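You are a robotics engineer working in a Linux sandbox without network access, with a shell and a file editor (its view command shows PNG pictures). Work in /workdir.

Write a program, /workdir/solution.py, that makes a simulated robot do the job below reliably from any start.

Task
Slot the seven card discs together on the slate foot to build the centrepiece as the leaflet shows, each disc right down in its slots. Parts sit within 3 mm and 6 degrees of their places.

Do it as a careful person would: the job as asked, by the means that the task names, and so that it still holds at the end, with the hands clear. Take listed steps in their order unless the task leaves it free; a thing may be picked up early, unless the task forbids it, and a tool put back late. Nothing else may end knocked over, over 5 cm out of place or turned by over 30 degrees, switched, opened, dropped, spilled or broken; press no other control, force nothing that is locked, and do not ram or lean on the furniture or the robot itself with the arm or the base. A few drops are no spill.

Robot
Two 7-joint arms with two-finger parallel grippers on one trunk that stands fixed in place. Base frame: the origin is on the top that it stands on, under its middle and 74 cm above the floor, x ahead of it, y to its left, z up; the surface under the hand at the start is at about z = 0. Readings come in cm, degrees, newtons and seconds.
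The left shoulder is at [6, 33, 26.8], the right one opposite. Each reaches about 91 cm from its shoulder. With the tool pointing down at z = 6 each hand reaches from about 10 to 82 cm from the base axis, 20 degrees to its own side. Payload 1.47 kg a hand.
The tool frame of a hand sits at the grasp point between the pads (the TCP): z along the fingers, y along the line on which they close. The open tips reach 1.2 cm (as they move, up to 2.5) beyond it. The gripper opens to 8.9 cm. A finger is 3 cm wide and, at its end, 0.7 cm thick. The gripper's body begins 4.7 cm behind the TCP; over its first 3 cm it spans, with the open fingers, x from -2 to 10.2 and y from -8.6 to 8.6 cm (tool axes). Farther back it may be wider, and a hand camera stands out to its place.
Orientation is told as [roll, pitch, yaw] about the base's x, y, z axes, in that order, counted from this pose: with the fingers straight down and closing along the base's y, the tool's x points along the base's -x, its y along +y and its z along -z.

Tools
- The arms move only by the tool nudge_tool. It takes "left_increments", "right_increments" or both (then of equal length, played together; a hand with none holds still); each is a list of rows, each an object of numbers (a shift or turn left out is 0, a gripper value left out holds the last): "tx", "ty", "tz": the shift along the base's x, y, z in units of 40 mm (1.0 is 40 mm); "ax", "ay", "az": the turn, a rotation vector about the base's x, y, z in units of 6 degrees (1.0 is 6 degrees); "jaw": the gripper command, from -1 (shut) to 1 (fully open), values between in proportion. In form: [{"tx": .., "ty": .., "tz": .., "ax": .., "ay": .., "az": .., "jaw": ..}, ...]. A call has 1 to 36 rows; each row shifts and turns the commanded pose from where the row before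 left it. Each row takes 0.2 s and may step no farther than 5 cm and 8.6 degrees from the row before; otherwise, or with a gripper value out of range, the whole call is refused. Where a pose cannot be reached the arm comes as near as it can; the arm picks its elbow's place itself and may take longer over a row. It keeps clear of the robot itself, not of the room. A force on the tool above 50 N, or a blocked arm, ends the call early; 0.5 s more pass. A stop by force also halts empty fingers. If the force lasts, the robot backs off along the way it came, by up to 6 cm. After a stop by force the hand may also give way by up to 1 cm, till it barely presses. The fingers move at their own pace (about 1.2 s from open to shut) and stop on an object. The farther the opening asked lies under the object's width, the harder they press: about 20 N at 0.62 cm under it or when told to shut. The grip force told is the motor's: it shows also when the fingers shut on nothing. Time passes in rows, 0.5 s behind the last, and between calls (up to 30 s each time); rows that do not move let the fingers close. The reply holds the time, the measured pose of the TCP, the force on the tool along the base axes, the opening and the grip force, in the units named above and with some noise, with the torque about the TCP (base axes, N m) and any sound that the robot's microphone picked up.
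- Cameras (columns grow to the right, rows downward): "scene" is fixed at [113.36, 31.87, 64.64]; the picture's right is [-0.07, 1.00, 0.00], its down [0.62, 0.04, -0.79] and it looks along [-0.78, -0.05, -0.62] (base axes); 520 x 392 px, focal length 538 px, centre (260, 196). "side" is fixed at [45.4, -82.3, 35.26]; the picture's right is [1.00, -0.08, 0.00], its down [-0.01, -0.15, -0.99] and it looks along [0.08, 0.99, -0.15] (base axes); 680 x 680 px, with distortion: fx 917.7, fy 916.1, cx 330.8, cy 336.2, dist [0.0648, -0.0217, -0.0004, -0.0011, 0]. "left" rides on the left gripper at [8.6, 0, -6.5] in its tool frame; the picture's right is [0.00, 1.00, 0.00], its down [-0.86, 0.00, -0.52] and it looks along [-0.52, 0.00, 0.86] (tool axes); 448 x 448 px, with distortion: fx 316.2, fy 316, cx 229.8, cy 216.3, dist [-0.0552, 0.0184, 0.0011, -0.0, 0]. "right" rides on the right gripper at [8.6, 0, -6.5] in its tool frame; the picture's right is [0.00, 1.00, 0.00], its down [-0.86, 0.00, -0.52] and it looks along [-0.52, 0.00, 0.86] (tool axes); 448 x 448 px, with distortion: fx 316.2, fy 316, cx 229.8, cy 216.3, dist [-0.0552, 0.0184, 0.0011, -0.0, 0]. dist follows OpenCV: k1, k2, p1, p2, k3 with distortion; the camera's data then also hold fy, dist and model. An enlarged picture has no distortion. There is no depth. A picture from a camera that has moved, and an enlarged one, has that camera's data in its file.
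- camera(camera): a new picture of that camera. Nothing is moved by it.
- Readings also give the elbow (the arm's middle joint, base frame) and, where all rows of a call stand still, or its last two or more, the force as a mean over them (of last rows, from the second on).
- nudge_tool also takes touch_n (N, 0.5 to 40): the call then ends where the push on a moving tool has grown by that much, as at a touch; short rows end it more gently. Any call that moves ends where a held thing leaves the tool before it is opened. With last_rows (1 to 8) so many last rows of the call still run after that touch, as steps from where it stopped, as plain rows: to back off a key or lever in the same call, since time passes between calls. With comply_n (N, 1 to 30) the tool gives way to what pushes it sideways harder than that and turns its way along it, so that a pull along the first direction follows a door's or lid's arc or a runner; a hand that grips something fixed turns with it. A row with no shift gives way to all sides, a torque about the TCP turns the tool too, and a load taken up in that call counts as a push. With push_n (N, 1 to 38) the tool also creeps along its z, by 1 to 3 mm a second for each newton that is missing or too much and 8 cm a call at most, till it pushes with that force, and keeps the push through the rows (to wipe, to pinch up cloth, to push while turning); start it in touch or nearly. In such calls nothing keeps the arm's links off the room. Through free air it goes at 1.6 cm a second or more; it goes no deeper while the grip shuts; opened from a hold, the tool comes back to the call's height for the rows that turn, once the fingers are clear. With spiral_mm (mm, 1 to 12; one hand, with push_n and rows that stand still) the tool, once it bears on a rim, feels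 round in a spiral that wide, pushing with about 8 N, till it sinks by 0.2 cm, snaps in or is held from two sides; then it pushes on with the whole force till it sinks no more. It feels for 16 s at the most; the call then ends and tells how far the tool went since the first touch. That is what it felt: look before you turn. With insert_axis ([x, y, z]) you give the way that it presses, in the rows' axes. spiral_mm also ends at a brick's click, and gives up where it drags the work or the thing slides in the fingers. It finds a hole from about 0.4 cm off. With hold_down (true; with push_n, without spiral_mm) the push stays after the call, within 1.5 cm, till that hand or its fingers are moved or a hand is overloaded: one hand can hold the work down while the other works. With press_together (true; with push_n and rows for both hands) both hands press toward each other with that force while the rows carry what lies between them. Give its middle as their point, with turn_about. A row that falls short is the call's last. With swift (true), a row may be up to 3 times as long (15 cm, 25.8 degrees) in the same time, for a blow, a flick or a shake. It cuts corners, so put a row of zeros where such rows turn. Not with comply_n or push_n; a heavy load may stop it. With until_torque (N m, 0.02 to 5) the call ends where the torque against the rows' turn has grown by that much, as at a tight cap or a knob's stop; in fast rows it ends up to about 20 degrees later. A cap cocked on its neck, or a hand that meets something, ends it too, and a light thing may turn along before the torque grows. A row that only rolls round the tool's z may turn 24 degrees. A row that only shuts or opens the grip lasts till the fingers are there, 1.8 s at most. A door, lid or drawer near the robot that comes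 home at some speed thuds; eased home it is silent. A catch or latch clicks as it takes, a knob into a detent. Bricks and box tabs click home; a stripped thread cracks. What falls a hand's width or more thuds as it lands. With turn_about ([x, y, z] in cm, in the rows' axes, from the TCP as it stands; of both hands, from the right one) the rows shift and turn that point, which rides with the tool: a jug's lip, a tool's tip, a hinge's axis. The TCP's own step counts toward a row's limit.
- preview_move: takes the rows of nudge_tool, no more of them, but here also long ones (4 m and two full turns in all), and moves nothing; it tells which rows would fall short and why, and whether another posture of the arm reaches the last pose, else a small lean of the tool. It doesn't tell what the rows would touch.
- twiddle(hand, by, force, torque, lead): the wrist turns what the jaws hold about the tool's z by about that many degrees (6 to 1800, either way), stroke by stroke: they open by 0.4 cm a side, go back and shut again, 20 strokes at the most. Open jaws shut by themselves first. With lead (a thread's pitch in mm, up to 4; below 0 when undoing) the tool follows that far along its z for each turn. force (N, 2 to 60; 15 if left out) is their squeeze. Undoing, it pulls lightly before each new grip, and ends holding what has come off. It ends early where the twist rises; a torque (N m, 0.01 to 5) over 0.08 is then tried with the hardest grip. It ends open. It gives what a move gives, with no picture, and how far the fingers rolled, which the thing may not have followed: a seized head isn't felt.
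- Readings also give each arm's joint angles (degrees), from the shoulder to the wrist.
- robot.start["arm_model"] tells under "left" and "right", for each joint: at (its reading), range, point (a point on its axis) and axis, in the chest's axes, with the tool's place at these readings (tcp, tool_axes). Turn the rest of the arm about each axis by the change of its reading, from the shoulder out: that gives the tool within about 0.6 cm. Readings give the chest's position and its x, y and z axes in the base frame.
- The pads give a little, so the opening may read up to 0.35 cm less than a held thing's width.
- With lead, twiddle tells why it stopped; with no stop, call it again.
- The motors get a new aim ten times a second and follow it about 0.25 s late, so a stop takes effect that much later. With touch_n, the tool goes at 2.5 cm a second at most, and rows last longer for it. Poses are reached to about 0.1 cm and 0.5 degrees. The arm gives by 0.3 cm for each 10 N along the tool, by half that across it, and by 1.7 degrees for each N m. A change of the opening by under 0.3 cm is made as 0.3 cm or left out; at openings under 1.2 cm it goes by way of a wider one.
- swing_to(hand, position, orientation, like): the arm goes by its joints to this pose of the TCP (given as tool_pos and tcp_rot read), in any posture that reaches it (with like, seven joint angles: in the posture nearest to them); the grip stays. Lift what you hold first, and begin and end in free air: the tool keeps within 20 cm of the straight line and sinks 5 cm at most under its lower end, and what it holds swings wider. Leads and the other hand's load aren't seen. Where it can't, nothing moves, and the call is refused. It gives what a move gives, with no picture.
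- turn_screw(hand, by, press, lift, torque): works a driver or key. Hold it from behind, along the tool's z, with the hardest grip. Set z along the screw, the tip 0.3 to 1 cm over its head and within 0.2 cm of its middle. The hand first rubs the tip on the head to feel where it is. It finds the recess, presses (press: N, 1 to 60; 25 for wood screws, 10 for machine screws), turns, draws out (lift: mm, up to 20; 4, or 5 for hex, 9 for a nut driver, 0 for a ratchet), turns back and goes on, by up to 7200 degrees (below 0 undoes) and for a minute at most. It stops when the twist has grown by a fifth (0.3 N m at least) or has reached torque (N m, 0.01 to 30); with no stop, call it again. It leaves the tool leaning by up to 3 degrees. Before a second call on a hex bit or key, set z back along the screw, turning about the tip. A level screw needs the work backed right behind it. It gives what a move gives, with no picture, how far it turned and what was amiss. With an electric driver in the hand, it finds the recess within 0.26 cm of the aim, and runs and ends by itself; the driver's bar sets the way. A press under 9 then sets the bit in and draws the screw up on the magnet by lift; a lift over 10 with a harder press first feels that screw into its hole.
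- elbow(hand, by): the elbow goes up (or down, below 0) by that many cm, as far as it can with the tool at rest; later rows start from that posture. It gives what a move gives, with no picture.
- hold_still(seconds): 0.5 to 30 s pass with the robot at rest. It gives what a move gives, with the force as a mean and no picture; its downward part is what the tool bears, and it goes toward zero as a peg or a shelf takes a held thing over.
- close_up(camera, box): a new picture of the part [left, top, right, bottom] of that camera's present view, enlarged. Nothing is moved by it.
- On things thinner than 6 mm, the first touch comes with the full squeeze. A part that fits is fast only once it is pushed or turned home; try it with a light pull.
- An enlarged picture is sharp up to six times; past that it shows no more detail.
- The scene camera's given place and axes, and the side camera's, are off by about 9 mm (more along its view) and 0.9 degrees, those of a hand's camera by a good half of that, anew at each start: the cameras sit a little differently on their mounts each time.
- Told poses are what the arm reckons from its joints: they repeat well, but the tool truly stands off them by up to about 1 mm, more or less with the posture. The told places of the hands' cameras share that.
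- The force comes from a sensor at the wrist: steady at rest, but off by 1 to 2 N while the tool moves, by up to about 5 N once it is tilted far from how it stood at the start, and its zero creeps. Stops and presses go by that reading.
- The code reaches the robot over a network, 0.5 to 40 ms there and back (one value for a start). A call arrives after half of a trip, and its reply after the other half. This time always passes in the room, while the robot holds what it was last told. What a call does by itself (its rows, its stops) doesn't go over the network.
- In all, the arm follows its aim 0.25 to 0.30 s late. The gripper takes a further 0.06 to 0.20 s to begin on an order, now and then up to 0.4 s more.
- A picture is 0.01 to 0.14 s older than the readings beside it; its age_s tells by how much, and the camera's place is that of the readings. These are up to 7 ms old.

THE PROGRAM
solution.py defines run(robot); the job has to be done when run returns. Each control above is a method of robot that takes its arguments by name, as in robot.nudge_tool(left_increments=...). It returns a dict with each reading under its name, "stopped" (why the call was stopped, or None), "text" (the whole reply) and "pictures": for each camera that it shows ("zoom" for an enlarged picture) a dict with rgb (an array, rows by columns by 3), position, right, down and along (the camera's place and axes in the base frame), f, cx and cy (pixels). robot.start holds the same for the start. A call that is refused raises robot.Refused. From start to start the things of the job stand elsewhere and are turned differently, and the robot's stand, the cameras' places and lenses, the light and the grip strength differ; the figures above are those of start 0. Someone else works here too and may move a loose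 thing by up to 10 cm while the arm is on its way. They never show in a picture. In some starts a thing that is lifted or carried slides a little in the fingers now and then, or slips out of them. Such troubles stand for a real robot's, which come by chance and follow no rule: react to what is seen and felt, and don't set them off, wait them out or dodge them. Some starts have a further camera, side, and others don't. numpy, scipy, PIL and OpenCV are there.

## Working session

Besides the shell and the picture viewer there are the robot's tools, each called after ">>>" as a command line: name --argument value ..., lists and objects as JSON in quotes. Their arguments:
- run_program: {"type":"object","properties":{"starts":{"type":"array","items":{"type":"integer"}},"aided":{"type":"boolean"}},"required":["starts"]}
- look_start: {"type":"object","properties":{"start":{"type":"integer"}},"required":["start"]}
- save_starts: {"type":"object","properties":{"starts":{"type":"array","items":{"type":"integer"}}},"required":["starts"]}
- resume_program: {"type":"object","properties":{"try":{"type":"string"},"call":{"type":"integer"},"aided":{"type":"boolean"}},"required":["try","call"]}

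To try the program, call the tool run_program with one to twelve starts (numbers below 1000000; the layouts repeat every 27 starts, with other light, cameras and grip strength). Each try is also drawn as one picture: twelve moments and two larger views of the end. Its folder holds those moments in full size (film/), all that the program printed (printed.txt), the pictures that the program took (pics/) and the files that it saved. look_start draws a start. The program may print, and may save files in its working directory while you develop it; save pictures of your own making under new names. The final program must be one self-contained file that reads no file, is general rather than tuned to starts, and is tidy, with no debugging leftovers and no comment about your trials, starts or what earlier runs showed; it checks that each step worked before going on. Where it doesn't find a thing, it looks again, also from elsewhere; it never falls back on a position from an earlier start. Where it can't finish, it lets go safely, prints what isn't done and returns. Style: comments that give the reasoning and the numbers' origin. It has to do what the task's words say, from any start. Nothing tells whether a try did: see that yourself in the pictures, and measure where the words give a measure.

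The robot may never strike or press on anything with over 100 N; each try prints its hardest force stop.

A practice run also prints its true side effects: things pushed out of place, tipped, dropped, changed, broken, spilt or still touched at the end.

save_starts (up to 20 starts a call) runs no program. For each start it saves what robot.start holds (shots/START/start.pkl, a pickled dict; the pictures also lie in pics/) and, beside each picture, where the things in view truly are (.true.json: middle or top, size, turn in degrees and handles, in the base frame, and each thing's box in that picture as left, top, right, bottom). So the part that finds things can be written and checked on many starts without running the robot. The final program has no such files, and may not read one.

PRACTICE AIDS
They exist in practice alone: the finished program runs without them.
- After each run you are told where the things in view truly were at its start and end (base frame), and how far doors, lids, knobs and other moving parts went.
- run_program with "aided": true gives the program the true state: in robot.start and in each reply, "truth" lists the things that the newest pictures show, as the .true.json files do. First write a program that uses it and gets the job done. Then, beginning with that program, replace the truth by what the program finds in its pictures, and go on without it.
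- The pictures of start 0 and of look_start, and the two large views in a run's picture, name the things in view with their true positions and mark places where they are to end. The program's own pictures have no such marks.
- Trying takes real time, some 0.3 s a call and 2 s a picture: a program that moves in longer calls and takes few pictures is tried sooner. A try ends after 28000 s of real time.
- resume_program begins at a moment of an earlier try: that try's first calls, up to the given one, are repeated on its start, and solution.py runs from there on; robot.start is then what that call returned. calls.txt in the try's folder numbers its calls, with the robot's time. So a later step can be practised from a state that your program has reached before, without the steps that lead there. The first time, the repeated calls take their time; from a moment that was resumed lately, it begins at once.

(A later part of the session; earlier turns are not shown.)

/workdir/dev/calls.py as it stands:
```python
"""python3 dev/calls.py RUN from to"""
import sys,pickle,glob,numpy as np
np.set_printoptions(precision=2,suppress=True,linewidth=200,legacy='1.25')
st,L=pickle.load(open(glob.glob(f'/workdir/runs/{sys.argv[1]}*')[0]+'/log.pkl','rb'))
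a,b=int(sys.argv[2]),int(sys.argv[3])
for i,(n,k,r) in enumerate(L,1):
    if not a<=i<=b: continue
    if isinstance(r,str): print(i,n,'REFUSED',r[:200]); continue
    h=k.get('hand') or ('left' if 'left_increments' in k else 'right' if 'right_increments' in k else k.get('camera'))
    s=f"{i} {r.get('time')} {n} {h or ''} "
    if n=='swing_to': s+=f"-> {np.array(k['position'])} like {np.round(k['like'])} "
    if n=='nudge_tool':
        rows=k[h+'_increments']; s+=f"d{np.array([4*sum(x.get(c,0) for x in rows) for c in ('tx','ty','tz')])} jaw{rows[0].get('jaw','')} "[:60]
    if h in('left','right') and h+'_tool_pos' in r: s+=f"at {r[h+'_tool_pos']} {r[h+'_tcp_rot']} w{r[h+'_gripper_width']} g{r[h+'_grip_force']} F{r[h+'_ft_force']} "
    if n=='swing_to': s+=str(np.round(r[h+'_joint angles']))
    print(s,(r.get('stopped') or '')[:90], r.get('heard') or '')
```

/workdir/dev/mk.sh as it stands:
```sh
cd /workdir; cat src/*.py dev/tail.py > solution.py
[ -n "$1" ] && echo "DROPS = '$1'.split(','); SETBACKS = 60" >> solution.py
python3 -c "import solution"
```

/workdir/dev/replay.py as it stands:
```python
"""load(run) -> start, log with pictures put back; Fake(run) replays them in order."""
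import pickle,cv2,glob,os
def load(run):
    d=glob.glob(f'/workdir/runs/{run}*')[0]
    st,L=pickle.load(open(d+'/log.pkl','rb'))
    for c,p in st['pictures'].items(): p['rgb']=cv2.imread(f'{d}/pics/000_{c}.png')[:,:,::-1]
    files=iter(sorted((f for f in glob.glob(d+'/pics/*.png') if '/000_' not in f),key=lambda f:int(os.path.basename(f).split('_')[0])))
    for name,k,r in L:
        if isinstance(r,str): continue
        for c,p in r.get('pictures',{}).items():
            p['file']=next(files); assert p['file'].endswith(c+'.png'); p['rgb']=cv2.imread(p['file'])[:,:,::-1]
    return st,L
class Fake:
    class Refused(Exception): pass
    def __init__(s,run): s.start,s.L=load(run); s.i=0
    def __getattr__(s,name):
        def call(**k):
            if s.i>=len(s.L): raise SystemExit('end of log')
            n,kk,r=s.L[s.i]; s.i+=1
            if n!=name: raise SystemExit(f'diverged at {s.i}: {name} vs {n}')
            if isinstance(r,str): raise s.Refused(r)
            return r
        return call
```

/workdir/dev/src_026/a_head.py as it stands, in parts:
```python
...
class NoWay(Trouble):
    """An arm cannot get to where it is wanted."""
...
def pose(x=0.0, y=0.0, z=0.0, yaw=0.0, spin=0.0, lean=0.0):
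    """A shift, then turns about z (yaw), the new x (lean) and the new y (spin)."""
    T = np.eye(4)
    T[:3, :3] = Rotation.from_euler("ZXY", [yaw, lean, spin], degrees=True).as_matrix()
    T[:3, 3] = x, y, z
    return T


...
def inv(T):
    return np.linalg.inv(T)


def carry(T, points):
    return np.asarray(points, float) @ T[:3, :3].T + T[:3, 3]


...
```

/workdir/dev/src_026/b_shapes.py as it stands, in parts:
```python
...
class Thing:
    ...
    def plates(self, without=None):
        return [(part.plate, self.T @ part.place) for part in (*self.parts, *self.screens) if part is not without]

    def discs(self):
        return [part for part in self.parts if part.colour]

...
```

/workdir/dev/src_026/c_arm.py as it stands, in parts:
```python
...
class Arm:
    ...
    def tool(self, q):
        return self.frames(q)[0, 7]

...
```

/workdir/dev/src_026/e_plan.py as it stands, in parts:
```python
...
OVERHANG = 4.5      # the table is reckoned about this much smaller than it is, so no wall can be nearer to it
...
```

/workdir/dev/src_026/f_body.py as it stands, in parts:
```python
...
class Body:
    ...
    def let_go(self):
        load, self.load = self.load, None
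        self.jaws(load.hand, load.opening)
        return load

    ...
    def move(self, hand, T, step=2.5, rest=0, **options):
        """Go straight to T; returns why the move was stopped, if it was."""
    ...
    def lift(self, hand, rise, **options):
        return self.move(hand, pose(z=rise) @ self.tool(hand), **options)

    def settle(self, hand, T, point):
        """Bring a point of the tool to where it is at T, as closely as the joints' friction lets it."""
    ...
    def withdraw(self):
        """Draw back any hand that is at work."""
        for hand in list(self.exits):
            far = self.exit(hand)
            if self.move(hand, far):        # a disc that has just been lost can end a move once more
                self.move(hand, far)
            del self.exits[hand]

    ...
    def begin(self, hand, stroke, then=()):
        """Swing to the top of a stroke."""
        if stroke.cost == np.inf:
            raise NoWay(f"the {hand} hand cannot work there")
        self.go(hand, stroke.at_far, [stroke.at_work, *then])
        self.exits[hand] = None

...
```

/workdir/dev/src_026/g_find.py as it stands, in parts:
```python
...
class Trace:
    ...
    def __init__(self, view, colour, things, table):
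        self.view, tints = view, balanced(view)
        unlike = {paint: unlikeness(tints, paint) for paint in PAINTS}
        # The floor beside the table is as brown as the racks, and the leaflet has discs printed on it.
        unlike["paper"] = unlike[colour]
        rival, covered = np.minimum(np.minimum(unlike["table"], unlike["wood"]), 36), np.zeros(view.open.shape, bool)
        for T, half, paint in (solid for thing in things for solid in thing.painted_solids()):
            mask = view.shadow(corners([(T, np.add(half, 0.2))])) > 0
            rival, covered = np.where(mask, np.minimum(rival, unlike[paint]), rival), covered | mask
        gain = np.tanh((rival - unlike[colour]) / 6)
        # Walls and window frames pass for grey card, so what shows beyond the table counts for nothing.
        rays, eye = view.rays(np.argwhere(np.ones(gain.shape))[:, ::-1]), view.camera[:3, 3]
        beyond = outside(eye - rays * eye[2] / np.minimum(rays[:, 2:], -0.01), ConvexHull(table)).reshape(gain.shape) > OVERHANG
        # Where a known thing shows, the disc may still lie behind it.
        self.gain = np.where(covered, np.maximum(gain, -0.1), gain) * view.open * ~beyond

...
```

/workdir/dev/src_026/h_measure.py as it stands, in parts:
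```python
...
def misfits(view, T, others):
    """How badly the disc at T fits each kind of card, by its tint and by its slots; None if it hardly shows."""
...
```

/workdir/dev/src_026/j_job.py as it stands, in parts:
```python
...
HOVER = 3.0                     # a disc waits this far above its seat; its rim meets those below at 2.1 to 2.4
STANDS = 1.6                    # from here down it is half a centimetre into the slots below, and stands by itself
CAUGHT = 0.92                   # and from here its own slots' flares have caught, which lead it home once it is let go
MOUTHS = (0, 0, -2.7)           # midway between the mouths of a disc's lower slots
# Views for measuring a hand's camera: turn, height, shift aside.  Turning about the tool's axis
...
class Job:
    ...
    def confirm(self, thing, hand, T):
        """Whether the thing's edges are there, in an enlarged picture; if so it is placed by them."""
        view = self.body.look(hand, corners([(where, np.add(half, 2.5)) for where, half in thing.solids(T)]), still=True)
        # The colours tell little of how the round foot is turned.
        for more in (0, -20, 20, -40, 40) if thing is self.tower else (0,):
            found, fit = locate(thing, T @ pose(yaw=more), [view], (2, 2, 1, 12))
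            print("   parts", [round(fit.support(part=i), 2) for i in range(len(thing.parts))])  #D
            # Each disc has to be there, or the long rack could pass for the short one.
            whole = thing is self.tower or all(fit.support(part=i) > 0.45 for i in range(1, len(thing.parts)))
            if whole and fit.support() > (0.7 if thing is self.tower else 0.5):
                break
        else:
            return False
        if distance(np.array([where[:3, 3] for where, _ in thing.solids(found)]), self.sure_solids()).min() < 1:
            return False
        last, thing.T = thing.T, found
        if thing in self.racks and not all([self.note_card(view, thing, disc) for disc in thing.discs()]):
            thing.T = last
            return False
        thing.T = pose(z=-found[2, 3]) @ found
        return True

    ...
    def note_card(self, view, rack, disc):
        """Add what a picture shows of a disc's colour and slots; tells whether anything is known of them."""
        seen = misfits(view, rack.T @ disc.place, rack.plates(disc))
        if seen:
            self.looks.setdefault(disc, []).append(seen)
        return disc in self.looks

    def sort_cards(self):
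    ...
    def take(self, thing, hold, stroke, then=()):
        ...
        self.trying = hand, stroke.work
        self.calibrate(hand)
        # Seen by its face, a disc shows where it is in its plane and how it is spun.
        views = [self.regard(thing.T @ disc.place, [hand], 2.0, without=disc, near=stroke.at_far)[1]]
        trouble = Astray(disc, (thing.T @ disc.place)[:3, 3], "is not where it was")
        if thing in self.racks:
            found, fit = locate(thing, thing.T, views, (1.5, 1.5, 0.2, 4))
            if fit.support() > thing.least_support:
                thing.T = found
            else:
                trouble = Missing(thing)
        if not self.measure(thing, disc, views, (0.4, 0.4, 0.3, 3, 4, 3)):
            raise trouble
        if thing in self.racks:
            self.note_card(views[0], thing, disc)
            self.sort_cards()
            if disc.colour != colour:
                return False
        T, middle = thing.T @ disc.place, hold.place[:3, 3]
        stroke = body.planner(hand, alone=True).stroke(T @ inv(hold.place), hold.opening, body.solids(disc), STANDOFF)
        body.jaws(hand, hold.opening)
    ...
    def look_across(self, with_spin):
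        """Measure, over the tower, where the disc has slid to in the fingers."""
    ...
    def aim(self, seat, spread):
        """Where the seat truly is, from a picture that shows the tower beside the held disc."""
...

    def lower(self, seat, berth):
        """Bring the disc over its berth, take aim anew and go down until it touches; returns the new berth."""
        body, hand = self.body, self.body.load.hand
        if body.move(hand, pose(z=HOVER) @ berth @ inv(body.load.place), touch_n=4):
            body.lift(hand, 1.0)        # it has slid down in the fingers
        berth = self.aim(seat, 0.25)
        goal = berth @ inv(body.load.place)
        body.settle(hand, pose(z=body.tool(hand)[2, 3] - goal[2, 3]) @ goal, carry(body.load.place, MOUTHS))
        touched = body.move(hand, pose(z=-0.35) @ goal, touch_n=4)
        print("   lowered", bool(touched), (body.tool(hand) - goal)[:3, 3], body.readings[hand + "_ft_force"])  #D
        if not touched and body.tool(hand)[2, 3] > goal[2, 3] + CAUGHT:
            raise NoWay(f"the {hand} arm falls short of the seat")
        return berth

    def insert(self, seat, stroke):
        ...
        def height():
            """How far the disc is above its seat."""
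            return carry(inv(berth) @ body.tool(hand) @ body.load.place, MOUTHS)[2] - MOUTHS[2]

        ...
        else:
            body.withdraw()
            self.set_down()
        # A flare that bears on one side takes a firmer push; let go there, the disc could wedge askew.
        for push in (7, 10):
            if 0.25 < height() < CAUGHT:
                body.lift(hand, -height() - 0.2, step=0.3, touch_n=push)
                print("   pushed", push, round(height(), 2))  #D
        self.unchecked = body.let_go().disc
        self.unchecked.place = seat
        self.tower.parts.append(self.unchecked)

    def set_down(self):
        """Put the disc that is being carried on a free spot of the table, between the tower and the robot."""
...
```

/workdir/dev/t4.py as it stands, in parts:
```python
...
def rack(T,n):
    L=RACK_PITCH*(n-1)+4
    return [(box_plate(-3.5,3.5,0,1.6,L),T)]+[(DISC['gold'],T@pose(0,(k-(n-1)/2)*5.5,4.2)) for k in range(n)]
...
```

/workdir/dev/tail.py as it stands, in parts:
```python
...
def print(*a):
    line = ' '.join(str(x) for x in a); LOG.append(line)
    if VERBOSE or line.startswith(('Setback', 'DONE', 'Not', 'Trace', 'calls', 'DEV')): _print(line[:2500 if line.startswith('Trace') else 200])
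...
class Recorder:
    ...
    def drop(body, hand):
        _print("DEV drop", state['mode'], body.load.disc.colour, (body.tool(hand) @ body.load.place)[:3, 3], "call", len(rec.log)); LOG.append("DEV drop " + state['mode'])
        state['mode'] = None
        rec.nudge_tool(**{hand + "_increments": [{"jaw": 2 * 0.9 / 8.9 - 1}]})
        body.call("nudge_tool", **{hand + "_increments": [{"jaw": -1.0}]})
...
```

View /workdir/runs/026_start4/film.png

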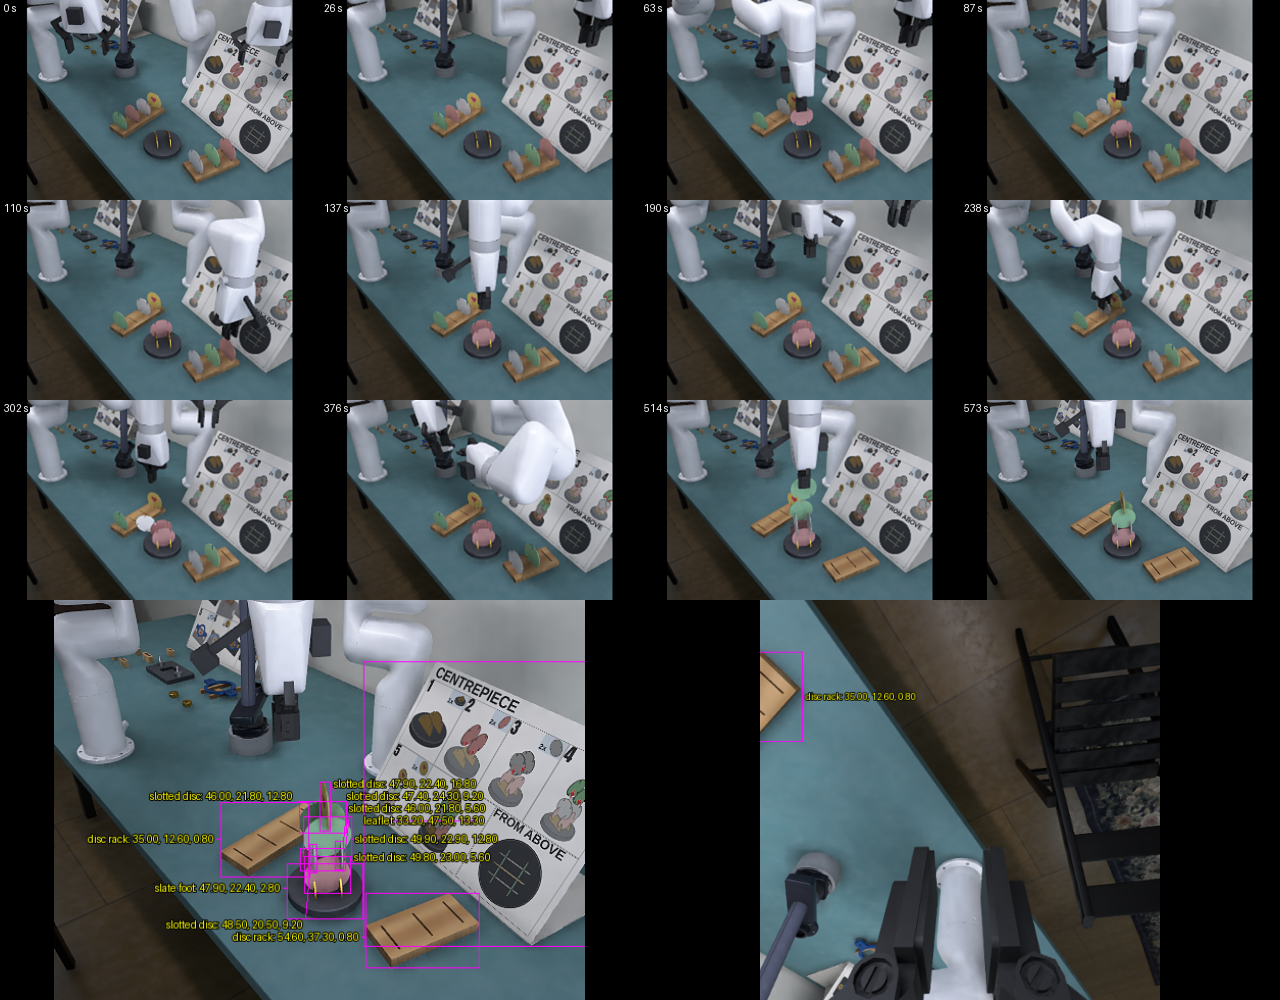

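```bash
cd /workdir && python3 - <<'E'
import re
p='src/j_job.py'; s=open(p).read()
def rep(a,b):
    global s
    assert s.count(a)==1,(s.count(a),a); s=s.replace(a,b)
rep('''CAUGHT = 0.92                   # and from here its own slots' flares have caught, which lead it home once it is let go
''','''HOME = 0.5                      # and from here it is past the necks of its own slots, at 0.74, the last that can hold it up
''')
rep('''        last, thing.T = thing.T, found
        if thing in self.racks and not all([self.note_card(view, thing, disc) for disc in thing.discs()]):
            thing.T = last
            return False
        thing.T = pose(z=-found[2, 3]) @ found
''','''        thing.T = found
        for disc in thing.discs() if thing in self.racks else ():
            self.note_card(view, thing, disc)
        thing.T = pose(z=-found[2, 3]) @ found
''')
rep('''        """Add what a picture shows of a disc's colour and slots; tells whether anything is known of them."""
        seen = misfits(view, rack.T @ disc.place, rack.plates(disc))
        if seen:
            self.looks.setdefault(disc, []).append(seen)
        return disc in self.looks
''','''        """Add what a picture shows of a disc's colour and slots."""
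        seen = misfits(view, rack.T @ disc.place, rack.plates(disc))
        self.looks[disc] = self.looks.get(disc, []) + [seen] * bool(seen)
''')
a=s.index('    def lower(self, seat, berth):'); b=s.index('        self.unchecked = body.let_go().disc')
s=s[:a]+'''    def height(self, berth):
        """How far the disc that is being carried is above its berth."""
        load = self.body.load
        return carry(inv(berth) @ self.body.tool(load.hand) @ load.place, MOUTHS)[2] - MOUTHS[2]

    def lower(self, berth, touch):
        """Line the disc up over a berth and go down until it touches."""
        body, hand = self.body, self.body.load.hand
        goal = berth @ inv(body.load.place)
        body.settle(hand, pose(z=body.tool(hand)[2, 3] - goal[2, 3]) @ goal, carry(body.load.place, MOUTHS))
        touched = body.move(hand, pose(z=-0.35) @ goal, touch_n=touch)
        print("   lowered", bool(touched), (body.tool(hand) - goal)[:3, 3], body.readings[hand + "_ft_force"])  #D
        if not touched and self.height(berth) > HOME:
            raise NoWay(f"the {hand} arm falls short of the seat")

    def insert(self, seat, stroke):
        body, hand = self.body, self.body.load.hand
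        body.begin(hand, stroke)
        berth = self.aim(seat, 1.5)
        for tries_left in (2, 1, 0):
            if body.move(hand, pose(z=HOVER) @ berth @ inv(body.load.place), touch_n=4):
                body.lift(hand, 1.0)        # it has slid down in the fingers
            berth = self.aim(seat, 0.25)
            self.lower(berth, 4)
            # If the hand stops short, the disc has slid down in the fingers or else sits beside its slots.
            if self.height(berth) > HOME:
                self.look_across(with_spin=False)
                print("   across", round(self.height(berth), 2))  #D
            # Once it is in the slots below it can only be off along its own face, by a flare's width or two.
            for aside in (0.15, -0.15, 0.3, -0.3):
                if HOME < self.height(berth) < STANDS:
                    body.lift(hand, STANDS - 0.1 - self.height(berth))
                    self.lower(berth @ pose(aside), 6)
                    print("   pushed", aside, round(self.height(berth), 2))  #D
            if self.height(berth) < (HOME if tries_left else STANDS):
                break
            body.lift(hand, HOVER + 1 - self.height(berth))
            self.look_across(with_spin=True)
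        else:
            body.withdraw()
            self.set_down()
'''+s[b:]
open(p,'w').write(s)
p='src/g_find.py'; s=open(p).read()
rep("ConvexHull(table)).reshape(gain.shape) > OVERHANG","ConvexHull(table)).reshape(gain.shape) > 1")
rep("# Walls and window frames pass for grey card, so","# Walls pass for grey card and the floor for gold, so")
open(p,'w').write(s)
p='dev/tail.py'; s=open(p).read()
rep('''    def lower(self, seat, berth):
        if state['mode'] == 'tower': drop(self.body, self.body.load.hand)
        return _lower(self, seat, berth)''','''    def lower(self, berth, touch):
        if state['mode'] == 'tower':
            self.body.move(self.body.load.hand, pose(*rng.normal(0, 0.3, 2), rng.uniform(0, 4)) @ self.body.tool(self.body.load.hand)); drop(self.body, self.body.load.hand)
        return _lower(self, berth, touch)''')
open(p,'w').write(s)
E
grep -n "CAUGHT" src/*.py; sh dev/mk.sh rack,swing,tower
```

```text
(no output)
```

>>> run_program --starts '[6,19,25]' --aided true

```text
start 6: the program ran to its end; ended at 1478 s after 1002 calls; force stops 0; side effects: none; picture: runs/028_start6/film.png
truly, at the start (base frame, cm): slate foot middle [48.0, 34.8, 2.8], turned 21.0 degrees; slotted disc middle [41.7, 16.3, 4.2], turned 58.0 degrees; slotted disc middle [55.6, 47.6, 4.2], turned 41.0 degrees; slotted disc middle [37.0, 19.2, 4.2], turned 58.0 degrees; slotted disc middle [62.8, 39.3, 4.2], turned 41.0 degrees; slotted disc middle [46.4, 13.4, 4.2], turned 58.0 degrees; slotted disc middle [59.2, 43.4, 4.2], turned 41.0 degrees; slotted disc middle [32.4, 22.1, 4.2], turned 58.0 degrees; leaflet middle [37.0, 61.4, 13.3], turned 41.0 degrees; disc rack middle [39.4, 17.9, 0.8], turned 58.0 degrees; disc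 rack middle [59.3, 43.5, 0.8], turned 41.0 degrees
truly, at the end (base frame, cm): slate foot middle [47.6, 34.5, 2.8], turned 20.0 degrees; slotted disc middle [49.4, 35.2, 5.6], turned -70.0 degrees; slotted disc middle [45.7, 33.8, 5.6], turned -70.0 degrees; slotted disc middle [46.9, 36.4, 9.2], turned 20.0 degrees; slotted disc middle [48.2, 32.6, 9.2], turned 20.0 degrees; slotted disc middle [49.5, 35.2, 12.8], turned -70.0 degrees; slotted disc middle [45.6, 33.9, 12.8], turned 110.0 degrees; slotted disc middle [47.6, 34.5, 16.8], turned -160.0 degrees; disc rack middle [39.3, 17.9, 0.8], turned 58.0 degrees; disc rack middle [59.3, 43.5, 0.8], turned 41.0 degrees; leaflet middle [37.0, 61.4, 13.3], turned 41.0 degrees
DEV drop tower pink [46.37 34.47  9.07] call 63
Setback: the foot is not where it was
DEV at call 99 122.2
DEV drop tower pink [49.47 35.38 11.98] call 158
Setback: a pink disc has slipped out of the fingers
DEV at call 160 210.7
DEV drop rack grey [62.72 39.2   8.93] call 252
Setback: a grey disc has slipped out of the fingers
DEV at call 254 353.9
DEV drop swing grey [44.81 25.58 24.88] call 344
Setback: a grey disc has slipped out of the fingers
DEV at call 346 484.4
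Setback: the left arm was stopped on its way: stopped (left hand): the arm was blocked; the commanded pose is now the measured one
DEV at call 553 811.3
DEV drop rack green [58.67 43.55  8.05] call 617
Setback: the foot is not where it was
DEV at call 627 907.3
Setback: the foot was not found
DEV at call 665 972.4
Setback: the left arm was stopped on its way: stopped (left hand): the arm was blocked; the commanded pose is now the measured one
DEV at call 704 1040.9
Setback: the foot was not found
DEV at call 745 1106.0
Setback: a green disc has slipped out of the fingers
DEV at call 763 1126.6
Setback: the right hand cannot work there
DEV at call 805 1195.0
DEV drop swing green [49.28 20.28 24.83] call 868
Setback: a green disc has slipped out of the fingers
DEV at call 870 1300.0
DEV drop swing gold [42.59 26.89 21.27] call 927
Setback: a gold disc has slipped out of the fingers
DEV at call 929 1379.8
DONE 1477.6
calls 1002 cpu 211

start 19: the program ran to its end; ended at 827 s after 565 calls; force stops 0; side effects: none; picture: runs/028_start19/film.png
truly, at the start (base frame, cm): slate foot middle [23.5, -26.4, 2.8], turned -10.0 degrees; slotted disc middle [8.3, -16.5, 4.2], turned -24.0 degrees; slotted disc middle [44.4, -42.1, 4.2], turned -57.0 degrees; slotted disc middle [10.5, -11.5, 4.2], turned -24.0 degrees; slotted disc middle [35.2, -48.2, 4.2], turned -57.0 degrees; slotted disc middle [6.0, -21.5, 4.2], turned -24.0 degrees; slotted disc middle [39.8, -45.1, 4.2], turned -57.0 degrees; slotted disc middle [12.8, -6.5, 4.2], turned -24.0 degrees; leaflet middle [45.6, -12.4, 13.3], turned -46.0 degrees; disc rack middle [39.8, -45.2, 0.8], turned -57.0 degrees; window handle middle [41.4, -97.0, 28.7], turned to 0.0 degrees (shut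 0.0, open 90.0)
truly, at the end (base frame, cm): slate foot middle [23.5, -26.4, 2.8], turned -11.0 degrees; slotted disc middle [21.5, -26.0, 5.6], turned -101.0 degrees; slotted disc middle [25.5, -26.7, 5.6], turned 79.0 degrees; slotted disc middle [23.2, -28.3, 9.2], turned -11.0 degrees; slotted disc middle [23.9, -24.4, 9.2], turned -11.0 degrees; slotted disc middle [21.6, -26.0, 12.8], turned -101.0 degrees; slotted disc middle [25.5, -26.8, 12.8], turned 79.0 degrees; slotted disc middle [23.6, -26.4, 16.8], turned -11.0 degrees; leaflet middle [45.6, -12.4, 13.3], turned -46.0 degrees; disc rack middle [9.6, -14.0, 0.8], turned -24.0 degrees; disc rack middle [39.8, -45.2, 0.8], turned -57.0 degrees
truly, parts that move: window handle turns from 0 (shut) to 90 (open) degrees: 0 at the start, 0 to 0 on the way, 0 at the end
DEV drop rack pink [  8.26 -16.53   7.06] call 53
DEV drop tower pink [ 25.5  -26.46   9.73] call 113
Setback: a pink disc has slipped out of the fingers
DEV at call 115 155.6
DEV drop tower grey [ 22.98 -28.03  13.01] call 175
DEV drop rack grey [ 35.3  -48.03  11.85] call 209
Setback: a grey disc has slipped out of the fingers
DEV at call 211 291.0
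Setback: the left hand touched something on its way
DEV at call 246 342.7
DEV drop swing green [ 37.19 -37.34  13.99] call 294
Setback: a green disc has slipped out of the fingers
DEV at call 296 423.3
DEV drop rack green [  6.36 -21.45  11.53] call 349
Setback: a green disc has slipped out of the fingers
DEV at call 351 504.4
DEV drop rack gold [12.8  -6.32  8.35] call 433
Setback: a gold disc has slipped out of the fingers
DEV at call 435 631.8
Setback: a gold disc was drawn out
DEV at call 453 666.6
Setback: a gold disc was drawn out
DEV at call 473 705.8
DONE 827.1
calls 565 cpu 77

start 25: the program ran to its end; ended at 899 s after 643 calls; force stops 0; side effects: none; picture: runs/028_start25/film.png
truly, at the start (base frame, cm): slate foot middle [19.6, -11.4, 2.8], turned -71.0 degrees; slotted disc middle [17.3, 13.0, 4.2], turned -95.0 degrees; slotted disc middle [27.9, -24.7, 4.2], turned -64.0 degrees; slotted disc middle [22.7, 12.5, 4.2], turned -95.0 degrees; slotted disc middle [18.0, -29.5, 4.2], turned -64.0 degrees; slotted disc middle [11.8, 13.5, 4.2], turned -95.0 degrees; slotted disc middle [23.0, -27.1, 4.2], turned -64.0 degrees; slotted disc middle [28.2, 12.1, 4.2], turned -95.0 degrees; leaflet middle [53.1, -3.9, 13.3], turned -89.0 degrees; disc rack middle [23.0, -27.2, 0.8], turned -64.0 degrees; disc rack middle [20.0, 12.7, 0.8], turned -95.0 degrees
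truly, at the end (base frame, cm): slate foot middle [19.6, -11.4, 2.8], turned -71.0 degrees; slotted disc middle [19.0, -9.5, 5.6], turned -161.0 degrees; slotted disc middle [20.3, -13.3, 5.6], turned 19.0 degrees; slotted disc middle [17.8, -12.0, 9.2], turned -70.0 degrees; slotted disc middle [21.6, -10.7, 9.2], turned -70.0 degrees; slotted disc middle [20.3, -13.3, 12.8], turned -161.0 degrees; slotted disc middle [19.0, -9.5, 12.8], turned -161.0 degrees; slotted disc middle [19.6, -11.4, 16.8], turned -70.0 degrees; leaflet middle [53.1, -3.9, 13.3], turned -89.0 degrees; disc rack middle [23.1, -27.2, 0.8], turned -64.0 degrees; disc rack middle [20.1, 12.7, 0.8], turned -95.0 degrees
DEV drop rack pink [ 27.89 -24.68   7.28] call 57
Setback: a pink disc has slipped out of the fingers
DEV at call 59 89.7
DEV drop tower pink [18.82 -9.94  9.6 ] call 120
Setback: a pink disc has slipped out of the fingers
DEV at call 122 177.4
DEV drop rack grey [23.04 12.53  7.9 ] call 151
Setback: a grey disc has slipped out of the fingers
DEV at call 155 221.1
Setback: a grey disc was drawn out
DEV at call 174 258.0
Setback: the left arm falls short
DEV at call 269 385.0
Setback: the left arm falls short
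DEV at call 280 397.1
DEV drop tower grey [ 22.07 -10.87  15.52] call 305
Setback: a grey disc has slipped out of the fingers
DEV at call 307 438.1
DEV drop swing green [26.65 -9.56 37.21] call 411
Setback: a green disc has slipped out of the fingers
DEV at call 413 581.2
Setback: a green disc has slipped out of the fingers
DEV at call 439 621.9
Setback: the fingers did not close on the green disc
DEV at call 472 668.5
Setback: the green disc has moved
DEV at call 483 683.5
Setback: the right hand cannot work there
DEV at call 489 690.5
DEV drop tower green [18.99 -9.79 18.35] call 575
Setback: a green disc has slipped out of the fingers
DEV at call 577 818.7
DEV drop rack gold [28.21 12.02  8.01] call 609
DONE 899.0
calls 643 cpu 88
```

```bash
cd /workdir; f=runs/028_start6/full.txt; grep -n "DEV\|Setback" $f | cut -c1-100 | head -40; sed -n '/DEV drop tower/,/DEV at call 99/p' $f | head -40 | cut -c1-170
```

```text
39:DEV drop tower
59:Setback: the foot is not where it was
60:DEV at call 99 122.2
93:DEV drop tower
94:Setback: a pink disc has slipped out of the fingers
95:DEV at call 160 210.7
133:DEV drop rack
134:Setback: a grey disc has slipped out of the fingers
135:DEV at call 254 353.9
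174:DEV drop swing
175:Setback: a grey disc has slipped out of the fingers
176:DEV at call 346 484.4
326:Setback: the left arm was stopped on its way: stopped (left hand): the arm was blocked; the comm
327:DEV at call 553 811.3
356:DEV drop rack
362:Setback: the foot is not where it was
363:DEV at call 627 907.3
404:Setback: the foot was not found
405:DEV at call 665 972.4
447:Setback: the left arm was stopped on its way: stopped (left hand): the arm was blocked; the comm
448:DEV at call 704 1040.9
489:Setback: the foot was not found
490:DEV at call 745 1106.0
508:Setback: a green disc has slipped out of the fingers
509:DEV at call 763 1126.6
526:Setback: the right hand cannot work there
527:DEV at call 805 1195.0
552:DEV drop swing
553:Setback: a green disc has slipped out of the fingers
554:DEV at call 870 1300.0
583:DEV drop swing
584:Setback: a gold disc has slipped out of the fingers
585:DEV at call 929 1379.8
DEV drop tower
   lowered True [ 0.06 -0.07  2.76] [0.1, 0.3, 0.0]
[15] locate foot [49.86 34.85 -0.54] [20.9  0.   0. ] support [0.56] 470 
[16] in plane [0.23 0.01 4.78] [  -0.  -179.9    0. ] support [0.79] 168 [0.18 0.79 0.78 0.79]
[17] in plane slots [0.22 0.01 4.8 ] [  -0. -179.    0.] support [0.81] 251 [0.1  0.11 0.12 0.54 0.55 0.69 0.62 0.34 0.32 0.23 0.22]
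   across 0.69
   lowered True [0.05 0.01 1.32] [-0.9, 0.2, -1.2]
   pushed 0.15 1.32
   lowered True [ 0.13 -0.12  0.62] [-0.2, 0.2, 0.4]
   pushed -0.15 0.63
   lowered True [0.01 0.12 1.49] [1.3, -2.5, -0.1]
   pushed 0.3 1.49
   lowered True [ 0.06 -0.05  1.21] [-0.8, 1.4, -1.2]
   pushed -0.3 1.21
[18] locate foot [49.91 34.79 -0.18] [19.3  0.   0. ] support [0.53] 466 
[19] locate foot [48.1  34.04  0.04] [20.3  0.   0. ] support [0.86] 402 
[20] in plane [-0.06  0.01  5.43] [  -0. -179.    0.] support [0.71] 171 [0.7  0.71 0.71 0.34]
[21] in plane slots [-0.06  0.01  5.42] [ -0.  175.8   0. ] support [0.74] 281 [0.03 0.25 0.29 0.73 0.7  0.63 0.42 0.31 0.24 0.02 0.06]
[22] in fingers [-0.06  0.12  5.42] [ -0.  175.8   0. ] support [0.23] 158 
[23] locate foot [47.8  34.6   0.02] [20.4  0.   0. ] support [0.41] 481 
Setback: the foot is not where it was
DEV at call 99 122.2
DEV drop tower
Setback: a pink disc has slipped out of the fingers
DEV at call 160 210.7
seek (0, 0) 0.59 [53.72 37.06  1.42] [0.31 0.14 0.94]
[41] trace
   closer 1.38 [53.8  36.95  1.51] [0.29 0.13 0.95]
[42] trace
   closer 2.22 [53.85 36.96  1.54] [0.3  0.14 0.94]
[43] trace
   spins [(177, 423), (-3, 421), (5, 152), (-175, 150)]
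[44] stray [54.05 36.91  1.62] [ -70.9 -177.5   65. ] support [0.81, 1.0] 545 [0.4  0.14 0.91]
===== pink 221.8
choose 130.2 loose pink disc left rim tilt 5 route 104.1
[45] measure [54.05 36.91  1.65] [ -71.3 -177.1   64.9] support [1.0] 259 [ 0.    0.03 -0.02  0.16  0.02  0.19]
[46] measure [54.05 36.91  1.64] [ -71.5 -177.    65. ] support [1.0, 0.95] 517 [ 0.   -0.02  0.   -0.12  0.    0.05]
   spins [(180, 213), (0, 213), (91, 15), (-89, 13)]
[47] in fingers [ 0.07 -0.02  1.11] [-90.  179.9 -59.9] support [0.93] 249 
   meeting 94.5 14 54.1 176 35
```

```bash
cd /workdir && python3 dev/calls.py 028_start6 545 556 | cut -c1-250;  python3 dev/calls.py 028_start6 699 706 | cut -c1-250; sed -n '/DEV at call 346/,/DEV at call 553/p' runs/028_start6/full.txt | grep -v "trace\|spins" | cut -c1-130 | head -120
```

```text
545 None close_up left   
546 800.3 swing_to left -> [-2.99 29.79 53.89] like [113. -52.   6.  98.  11. 133. -19.] at [-3.09, 29.81, 53.86] [2.6, 2.6, 36.8] w0.0 g18.1 F[0.1, -0.1, -0.6] [112. -53.   6.  98.  11. 133. -20.]  
547 802.1 swing_to left -> [ 7.29 52.92 40.  ] like [164. -82.  23. 120.  34. 136. -28.] at [7.23, 52.86, 39.93] [0.0, -0.1, -41.2] w0.0 g18.2 F[0.0, 0.3, -0.4] [162. -82.  23. 120.  34. 136. -30.]  
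548 804.0 swing_to left -> [ 7.29 52.92 32.  ] like [157. -99.  24. 134.  38. 139. -38.] at [7.31, 52.91, 32.03] [0.1, 0.0, -41.1] w0.0 g17.9 F[0.2, 0.0, 0.0] [156. -99.  24. 134.  38. 139. -38.]  
549 805.0 hold_still    
550 None close_up left   
551 807.4 swing_to left -> [ 7.3  52.91 40.01] like [161. -83.  22. 120.  34. 138. -32.] at [7.32, 52.93, 40.09] [0.1, 0.0, -41.1] w0.0 g17.5 F[0.2, 0.2, -0.6] [159. -84.  22. 120.  34. 138. -33.]  
552 810.0 swing_to left -> [15.08 47.74 62.81] like [ 67. -38. -18.  51. -38. 162. -76.] at [15.13, 47.74, 62.81] [-0.1, 0.2, 87.8] w0.0 g17.7 F[0.6, 0.0, -0.3] [ 66. -38. -18.  51. -37. 162. -78.]  
553 811.3 swing_to left -> [15.08 47.74 50.81] like [ 92. -72.  -8.  91. -22. 159. -24.] at [15.38, 47.87, 59.78] [0.8, -0.3, 87.6] w0.0 g18.5 F[0.4, 0.0, -0.4] [ 72. -48. -15.  64. -33. 160. -62.] stopped (left hand): the arm was blocked; the comman
554 None camera scene   
555 None camera left   
556 None camera right   
699 1028.9 swing_to right -> [ 41.95 -34.39  48.37] like [ 11. -12. -16.  86.   7. 109.  -4.] at [41.99, -34.37, 48.38] [-9.9, -2.7, -178.1] w1.78 g0.1 F[-0.1, 0.4, -0.2] [ 12. -12. -17.  86.   6. 109.  -4.]  
700 1030.9 swing_to right -> [  4.28 -47.6   38.  ] like [-25. -74. -19. 132. -21. 120. -22.] at [4.22, -47.59, 38.01] [-0.2, 0.0, 159.9] w1.78 g0.1 F[-0.1, 0.2, 0.1] [-26. -74. -19. 132. -21. 120. -22.]  
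701 1031.9 hold_still    
702 None camera right   
703 1038.3 swing_to left -> [26.54 13.16 46.28] like [ 16. -34.  14. 107.  12. 104. 129.] at [26.58, 13.12, 46.31] [-0.7, -4.2, -81.8] w0.24 g18.5 F[0.3, 0.2, -0.6] [ 14. -34.  15. 107.  13. 104. 128.]  
704 1040.9 swing_to left -> [-19.1   25.93  38.  ] like [ 95. -58.  33. 124.  29. 107. 116.] at [-3.62, 8.59, 43.06] [0.0, -2.5, -140.8] w0.24 g18.4 F[0.1, 0.0, -0.6] [ 63. -46.  24. 116.  20. 105. 124.] stopped (left hand): the arm was blocked; the 
705 None camera scene   
706 None camera left   
DEV at call 346 484.4
seek (0, 0) 0.64 [10.54 31.07  3.49] [-0.89  0.12 -0.44]
   closer 1.15 [11.27 31.57  3.65] [ 0.93 -0.17  0.32]
   closer 1.63 [10.8  30.91  3.43] [ 0.87 -0.37  0.32]
[83] stray [10.72 30.21  3.31] [-119.6  -55.2    8.3] support [0.26, 0.29] 638 [ 0.86 -0.49  0.14]
   closer 2.18 [10.64 30.74  3.4 ] [ 0.85 -0.38  0.36]
[85] stray [10.58 30.42  2.85] [-119.3   88.8    9. ] support [0.28, 0.32, 0.32] 922 [ 0.86 -0.48  0.16]
seek (0, 0) 1.54 [10.9  34.79  3.52] [0.9  0.35 0.28]
   closer 0.56 [44.02 25.91  2.52] [ 0.32 -0.54 -0.78]
   closer 1.05 [44.48 25.57  3.49] [-0.67  0.74 -0.01]
[89] stray [44.81 25.65  3.55] [ 41.  179.1   0. ] support [0.0, 0.91] 337 [-0.66  0.75  0.  ]
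   closer 1.18 [44.56 25.57  3.45] [ 0.64 -0.77  0.  ]
[91] stray [44.82 25.67  3.51] [-138.9    1.     0.1] support [0.0, 0.89, 0.84] 676 [ 0.66 -0.75  0.  ]
seek [ 0. 18.] 2.43 [10.91 34.84  3.49] [-0.9  -0.35 -0.28]
   closer 0.94 [11.36 34.74  3.7 ] [0.94 0.31 0.16]
   closer 1.45 [11.39 34.73  3.8 ] [0.95 0.27 0.15]
[95] stray [12.09 34.2   3.42] [-73.6 -84.2  -7.7] support [0.32, 0.34] 627 [ 0.95  0.28 -0.13]
   closer 1.62 [10.74 34.87  3.51] [-0.85 -0.41 -0.34]
[97] stray [10.52 35.35  3.45] [ 118.4 -102.6  -17.9] support [0.27, 0.29, 0.39] 916 [-0.84 -0.45 -0.31]
seek [18.  0.] 3.79 [ 6.66 29.99  1.1 ] [ 0.43 -0.04  0.9 ]
   closer 0.85 [ 6.51 29.92  1.22] [ 0.41 -0.19  0.89]
   closer 1.27 [ 6.66 30.    1.44] [ 0.5  -0.09  0.86]
[101] stray [ 5.64 30.23  0.69] [-125.5 -132.2   68.6] support [0.28, 0.26] 635 [ 0.3  -0.21  0.93]
   REFUSED swing_to it found no way there; nothing moved
   REFUSED swing_to it found no way there; nothing moved
   REFUSED swing_to it found no way there; nothing moved
   closer 1.49 [ 6.66 29.96  1.13] [ 0.34 -0.13  0.93]
[103] stray [ 5.74 30.17  0.94] [-136.4   38.5   71.7] support [0.27, 0.21, 0.28] 1008 [ 0.22 -0.23  0.95]
seek [  0. -18.] 3.3 [10.76 30.81  3.47] [ 0.85 -0.41  0.32]
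   closer 0.53 [11.52 30.59  3.76] [-0.88  0.46 -0.1 ]
   closer 0.79 [10.95 30.86  3.66] [-0.86  0.41 -0.29]
[107] stray [10.94 30.63  4.66] [ 64.2  93.5 -13.4] support [0.27, 0.32] 598 [-0.88  0.42 -0.23]
   closer 1.07 [11.05 30.87  3.69] [-0.89  0.38 -0.26]
[109] stray [10.86 30.33  3.  ] [ 60.6 -88.   -4.6] support [0.29, 0.37, 0.34] 936 [-0.87  0.49 -0.08]
seek [-18.  -0.] 3.42 [ 6.85 35.94  0.77] [ 0.26 -0.17  0.95]
   closer 0.53 [ 7.25 37.77  3.52] [-0.28 -0.88 -0.39]
   closer 1.01 [ 7.27 37.64  3.49] [-0.26 -0.87 -0.42]
[113] stray [ 8.11 37.51  4.41] [154.3  68.4 -20.7] support [0.33, 0.27] 640 [-0.41 -0.84 -0.35]
   closer 1.5 [ 7.2  37.64  3.39] [0.26 0.87 0.42]
[115] stray [ 8.13 37.8   3.85] [-24.6 125.6  11.5] support [0.32, 0.29, 0.3] 999 [0.41 0.89 0.2 ]
seek [ 0. 38.] 3.35 [ 6.64 30.04  1.15] [ 0.45 -0.06  0.89]
   closer 0.69 [43.34 34.43 11.52] [ 0.59 -0.8   0.14]
   closer 0.64 [42.92 31.97 11.02] [-0.72 -0.41 -0.56]
[119] stray [41.93 32.45 10.79] [ 99.3 140.4 -28.8] support [0.0, 0.43] 167 [-0.86 -0.14 -0.48]
   closer 0.56 [44.6  21.19  2.  ] [0.4  0.36 0.84]
[121] stray [44.1  22.    2.47] [ -57.6 -165.5   57.4] support [0.0, 0.38, 0.45] 134 [0.45 0.29 0.84]
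seek [24.43 29.11] 3.56 [ 6.65 30.02  1.1 ] [ 0.41 -0.05  0.91]
   closer 0.28 [ 7.07 28.23  3.41] [-0.24  0.87 -0.44]
   closer 0.54 [ 7.54 27.98  3.38] [-0.33  0.9  -0.29]
[125] stray [ 7.93 27.68  2.96] [ 19.6 -99.1  -2. ] support [0.37, 0.34] 635 [-0.34  0.94 -0.04]
   closer 0.81 [ 2.72 29.15  3.19] [ 0.59  0.73 -0.34]
[127] stray [ 1.94 29.47  3.7 ] [ -48.3 -113.   -14. ] support [0.4, 0.36, 0.28] 540 [ 0.72  0.65 -0.24]
seek [37.42  6.6 ] 4.03 [ 6.67 30.05  1.1 ] [ 0.39 -0.05  0.92]
   closer 0.27 [ 7.42 28.01  3.58] [ 0.31 -0.9   0.31]
   closer 0.5 [ 7.39 28.4   3.18] [-0.27  0.86 -0.44]
[131] stray [ 7.1  28.8   1.84] [  25.3 -122.9  -18.2] support [0.27, 0.27] 683 [-0.41  0.86 -0.31]
   closer 0.53 [ 1.27 33.1   1.58] [-0.25 -0.4   0.88]
[133] stray [ 1.4  34.13  1.53] [149.4 -12.8  75.7] support [0.02, 0.07, 0.29] 817 [-0.13 -0.21  0.97]
seek [ 32.91 -19.  ] 4.68 [ 7.27 28.53  2.95] [ 0.24 -0.85  0.47]
   closer 0.34 [74.77 20.3   2.93] [-0.75  0.3   0.58]
seek [ 13.   -35.71] 4.68 [ 6.71 29.62  1.8 ] [ 0.33 -0.47  0.82]
   closer 0.38 [70.58 17.73  3.5 ] [-0.89  0.32  0.34]
seek [-13.   -35.71] 5.28 [ 7.29 28.49  3.05] [-0.23  0.86 -0.46]
   closer 0.62 [22.47 43.31  5.96] [-0.08 -0.93  0.36]
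   closer 1.06 [23.08 47.06  3.15] [ 0.49  0.83 -0.27]
[141] stray [23.3  46.39  2.62] [-42.4 -30.9  -0. ] support [0.0, 0.17] 207 [ 0.67  0.74 -0.  ]
seek [-32.91 -19.  ] 5.69 [ 7.24 28.56  2.91] [ 0.25 -0.84  0.48]
   closer 0.42 [ 0.89 33.13  1.2 ] [ 0.27 -0.02  0.96]
   closer 0.64 [ 1.99 33.52  1.87] [-0.15 -0.59  0.79]
[145] stray [ 2.89 33.64  0.93] [-179.6  -75.5   55.8] support [0.24, 0.41] 515 [ 0.   -0.56  0.83]
   closer 0.87 [ 1.96 33.1   1.61] [-0.15 -0.38  0.92]
[147] stray [ 2.96 33.51  1.01] [169.5 111.7  59.8] support [0.19, 0.37, 0.36] 828 [-0.09 -0.5   0.86]
seek [-37.42   6.6 ] 6.19 [ 7.28 28.55  3.  ] [ 0.24 -0.84  0.48]
   closer 0.56 [11.06 49.63  3.48] [-0.86 -0.29  0.43]
   closer 0.94 [15.26 52.73 14.81] [ 0.8   0.42 -0.43]
[151] stray [15.4  52.99 14.5 ] [-69.4 -71.8 -24.8] support [0.0, 0.31] 339 [ 0.85  0.32 -0.42]
   STOPPED 553 swing_to stopped (left hand): the arm was blocked; the commanded pose is now the measured one
   swing off 553 [ 92. -72.  -8.  91. -22. 159. -24.] [-19.  24.  -7. -27. -12.   2. -39.]
Setback: the left arm was stopped on its way: stopped (left hand): the arm was blocked; the commanded pose is now the measured one
DEV at call 553 811.3
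```

```bash
cd /workdir && sed -n '356,508p' runs/028_start6/full.txt | grep -v "parts" | cut -c1-130 | head -75; python3 - <<'E'
import sys; sys.path.insert(0,'/workdir/dev')
exec(open('/workdir/dev/replay.py').read())
st,L=load('028_start6')
for i in (554,705,627,628,629,630): print(i,[p['file'] for p in L[i-1][2].get('pictures',{}).values()])
E
```

```text
DEV drop rack
[166] in fingers [-0.02  0.08  2.71] [-180.  -179.9    0. ] support [0.29] 117 
[167] locate foot [47.51 34.56 -0.03] [20.6  0.   0. ] support [0.81] 815 
   mouths [ 2.    0.   -1.02 -1.97  0.02 -1.03] held [-0.02  0.    2.71] 179.9
[168] in fingers [-0.02  0.04  2.71] [-180.  -179.9    0. ] support [0.35] 113 
[169] locate foot [47.26 34.48 -0.  ] [20.5  0.   0. ] support [0.44] 534 
Setback: the foot is not where it was
DEV at call 627 907.3
find foot 0 0.82 0.01 [48.01 34.06] 21
   seen 0.5 [47.51 34.06] 26
[170] locate foot [47.5  34.59 -0.07] [20.3  0.   0. ] support [0.68] 1099 
[171] locate foot [47.5  34.59 -0.07] [20.3  0.   0. ] support [0.68] 1099 
[172] locate foot [47.22 34.78 -0.11] [25.5  0.   0. ] support [0.35] 1108 
[173] locate foot [48.88 34.56 -0.49] [-9.8  0.   0. ] support [0.28] 1075 
[174] locate foot [48.6  35.21 -1.48] [79.8  0.   0. ] support [0.26] 1234 
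find foot 1 0.25 0.09 [48.01 34.56] 26
   seen 0.04 [33.01 41.56] 1
find foot 2 0.08 -0.23 [33.51 50.56] -32
   seen -0.11 [33.01 52.06] 41
find foot 3 0.15 0.13 [ 1.  -0.5] 130
   seen 0.16 [ 0.  -0.5] 155
[175] locate foot [0.04 1.6  1.75] [146.9   0.    0. ] support [0.27] 1154 
[176] locate foot [ 0.05  0.25 -1.14] [147.3   0.    0. ] support [0.26] 1167 
[177] locate foot [-2.45  1.7   0.3 ] [179.2   0.    0. ] support [0.28] 1175 
[178] locate foot [-1.08  0.95 -1.8 ] [117.1   0.    0. ] support [0.32] 1171 
[179] locate foot [ 0.28  1.62 -0.65] [-154.1    0.     0. ] support [0.27] 1288 
find foot 4 0.17 0.07 [  6.5 -32.5] 78
   seen 0.14 [  5.5 -32.5] 12
find foot 5 0.07 0.04 [ 5.  33.5] 172
   seen 0.14 [ 6.  33.5] 130
find foot 6 0.04 0.01 [72.5 80. ] 2
   seen 0.04 [81. 73.] 75
find foot 7 0.01 -0.01 [-18.5 -51.5] 42
   seen -0.08 [-30.  -34.5] 7
find foot 8 -0.02 -0.02 [85.5 18. ] 58
   seen -0.18 [87.   4.5] 38
find foot 9 -0.04 -0.04 [ 72.5 -38. ] 158
   seen -0.05 [ 71. -59.] 7
Setback: the foot was not found
DEV at call 665 972.4
find foot 0 0.38 0.05 [50.01 34.06] 13
   seen 0.53 [47.51 34.56] -44
[180] locate foot [48.61 35.15  0.28] [-42.5   0.    0. ] support [0.26] 1193 
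[181] locate foot [47.99 33.26  1.14] [-68.9   0.    0. ] support [0.29] 1169 
[182] locate foot [46.36 36.56 -0.55] [-27.9   0.    0. ] support [0.24] 1208 
[183] locate foot [46.6  32.07 -0.25] [-79.1   0.    0. ] support [0.29] 1229 
[184] locate foot [46.52 33.97 -0.41] [10.8  0.   0. ] support [0.29] 1229 
find foot 1 -0.01 -0.26 [33.51 52.06] 43
   seen 0.04 [45.01 39.56] 41
find foot 2 -0.28 -0.31 [47.51 29.56] 18
   seen -0.11 [41.01 23.56] 88
find foot 3 0.07 0.05 [ 9.  11.5] 135
   seen 0.1 [-1.  -1.5] 123
find foot 4 0.11 0.08 [  7.5 -30.5] 138
   seen 0.15 [  5.5 -33. ] 142
[185] locate foot [  8.3  -32.97  -0.73] [141.1   0.    0. ] support [0.21] 1063 
[186] locate foot [  3.43 -31.28   0.06] [128.2   0.    0. ] support [0.27] 1022 
[187] locate foot [  5.42 -30.39  -0.29] [173.6   0.    0. ] support [0.22] 1115 
[188] locate foot [  4.26 -30.91  -0.3 ] [118.6   0.    0. ] support [0.22] 1017 
[189] locate foot [  5.47 -30.34  -0.57] [174.7   0.    0. ] support [0.24] 1121 
find foot 5 0.08 0.05 [ 5.  33.5] 22
   seen 0.1 [ 6. 34.] 72
find foot 6 0.08 0.05 [-8.  7.] 102
   seen 0.05 [9.  5.5] 152
find foot 7 0.05 0.04 [74.5 70.5] 148
   seen 0.04 [84.  67.5] 142
find foot 8 0.04 0.03 [ -7.  -43.5] 130
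   seen 0.01 [  2.5 -28.5] 155
find foot 9 0.05 -0.01 [-31.   27.5] 53
   STOPPED 704 swing_to stopped (left hand): the arm was blocked; the commanded pose is now the measured one
   swing off 704 [ 95. -58.  33. 124.  29. 107. 116.] [-33.  13.  -9.  -8.  -9.  -2.   8.]
Setback: the left arm was stopped on its way: stopped (left hand): the arm was blocked; the commanded pose is now the measured one
DEV at call 704 1040.9
find foot 0 0.39 0.04 [50.01 34.06] 13
   seen 0.51 [47.51 34.56] -42
554 ['/workdir/runs/028_start6/pics/605_scene.png']
705 ['/workdir/runs/028_start6/pics/760_scene.png']
627 ['/workdir/runs/028_start6/pics/680_zoom.png']
628 []
629 []
630 ['/workdir/runs/028_start6/pics/683_scene.png']
```

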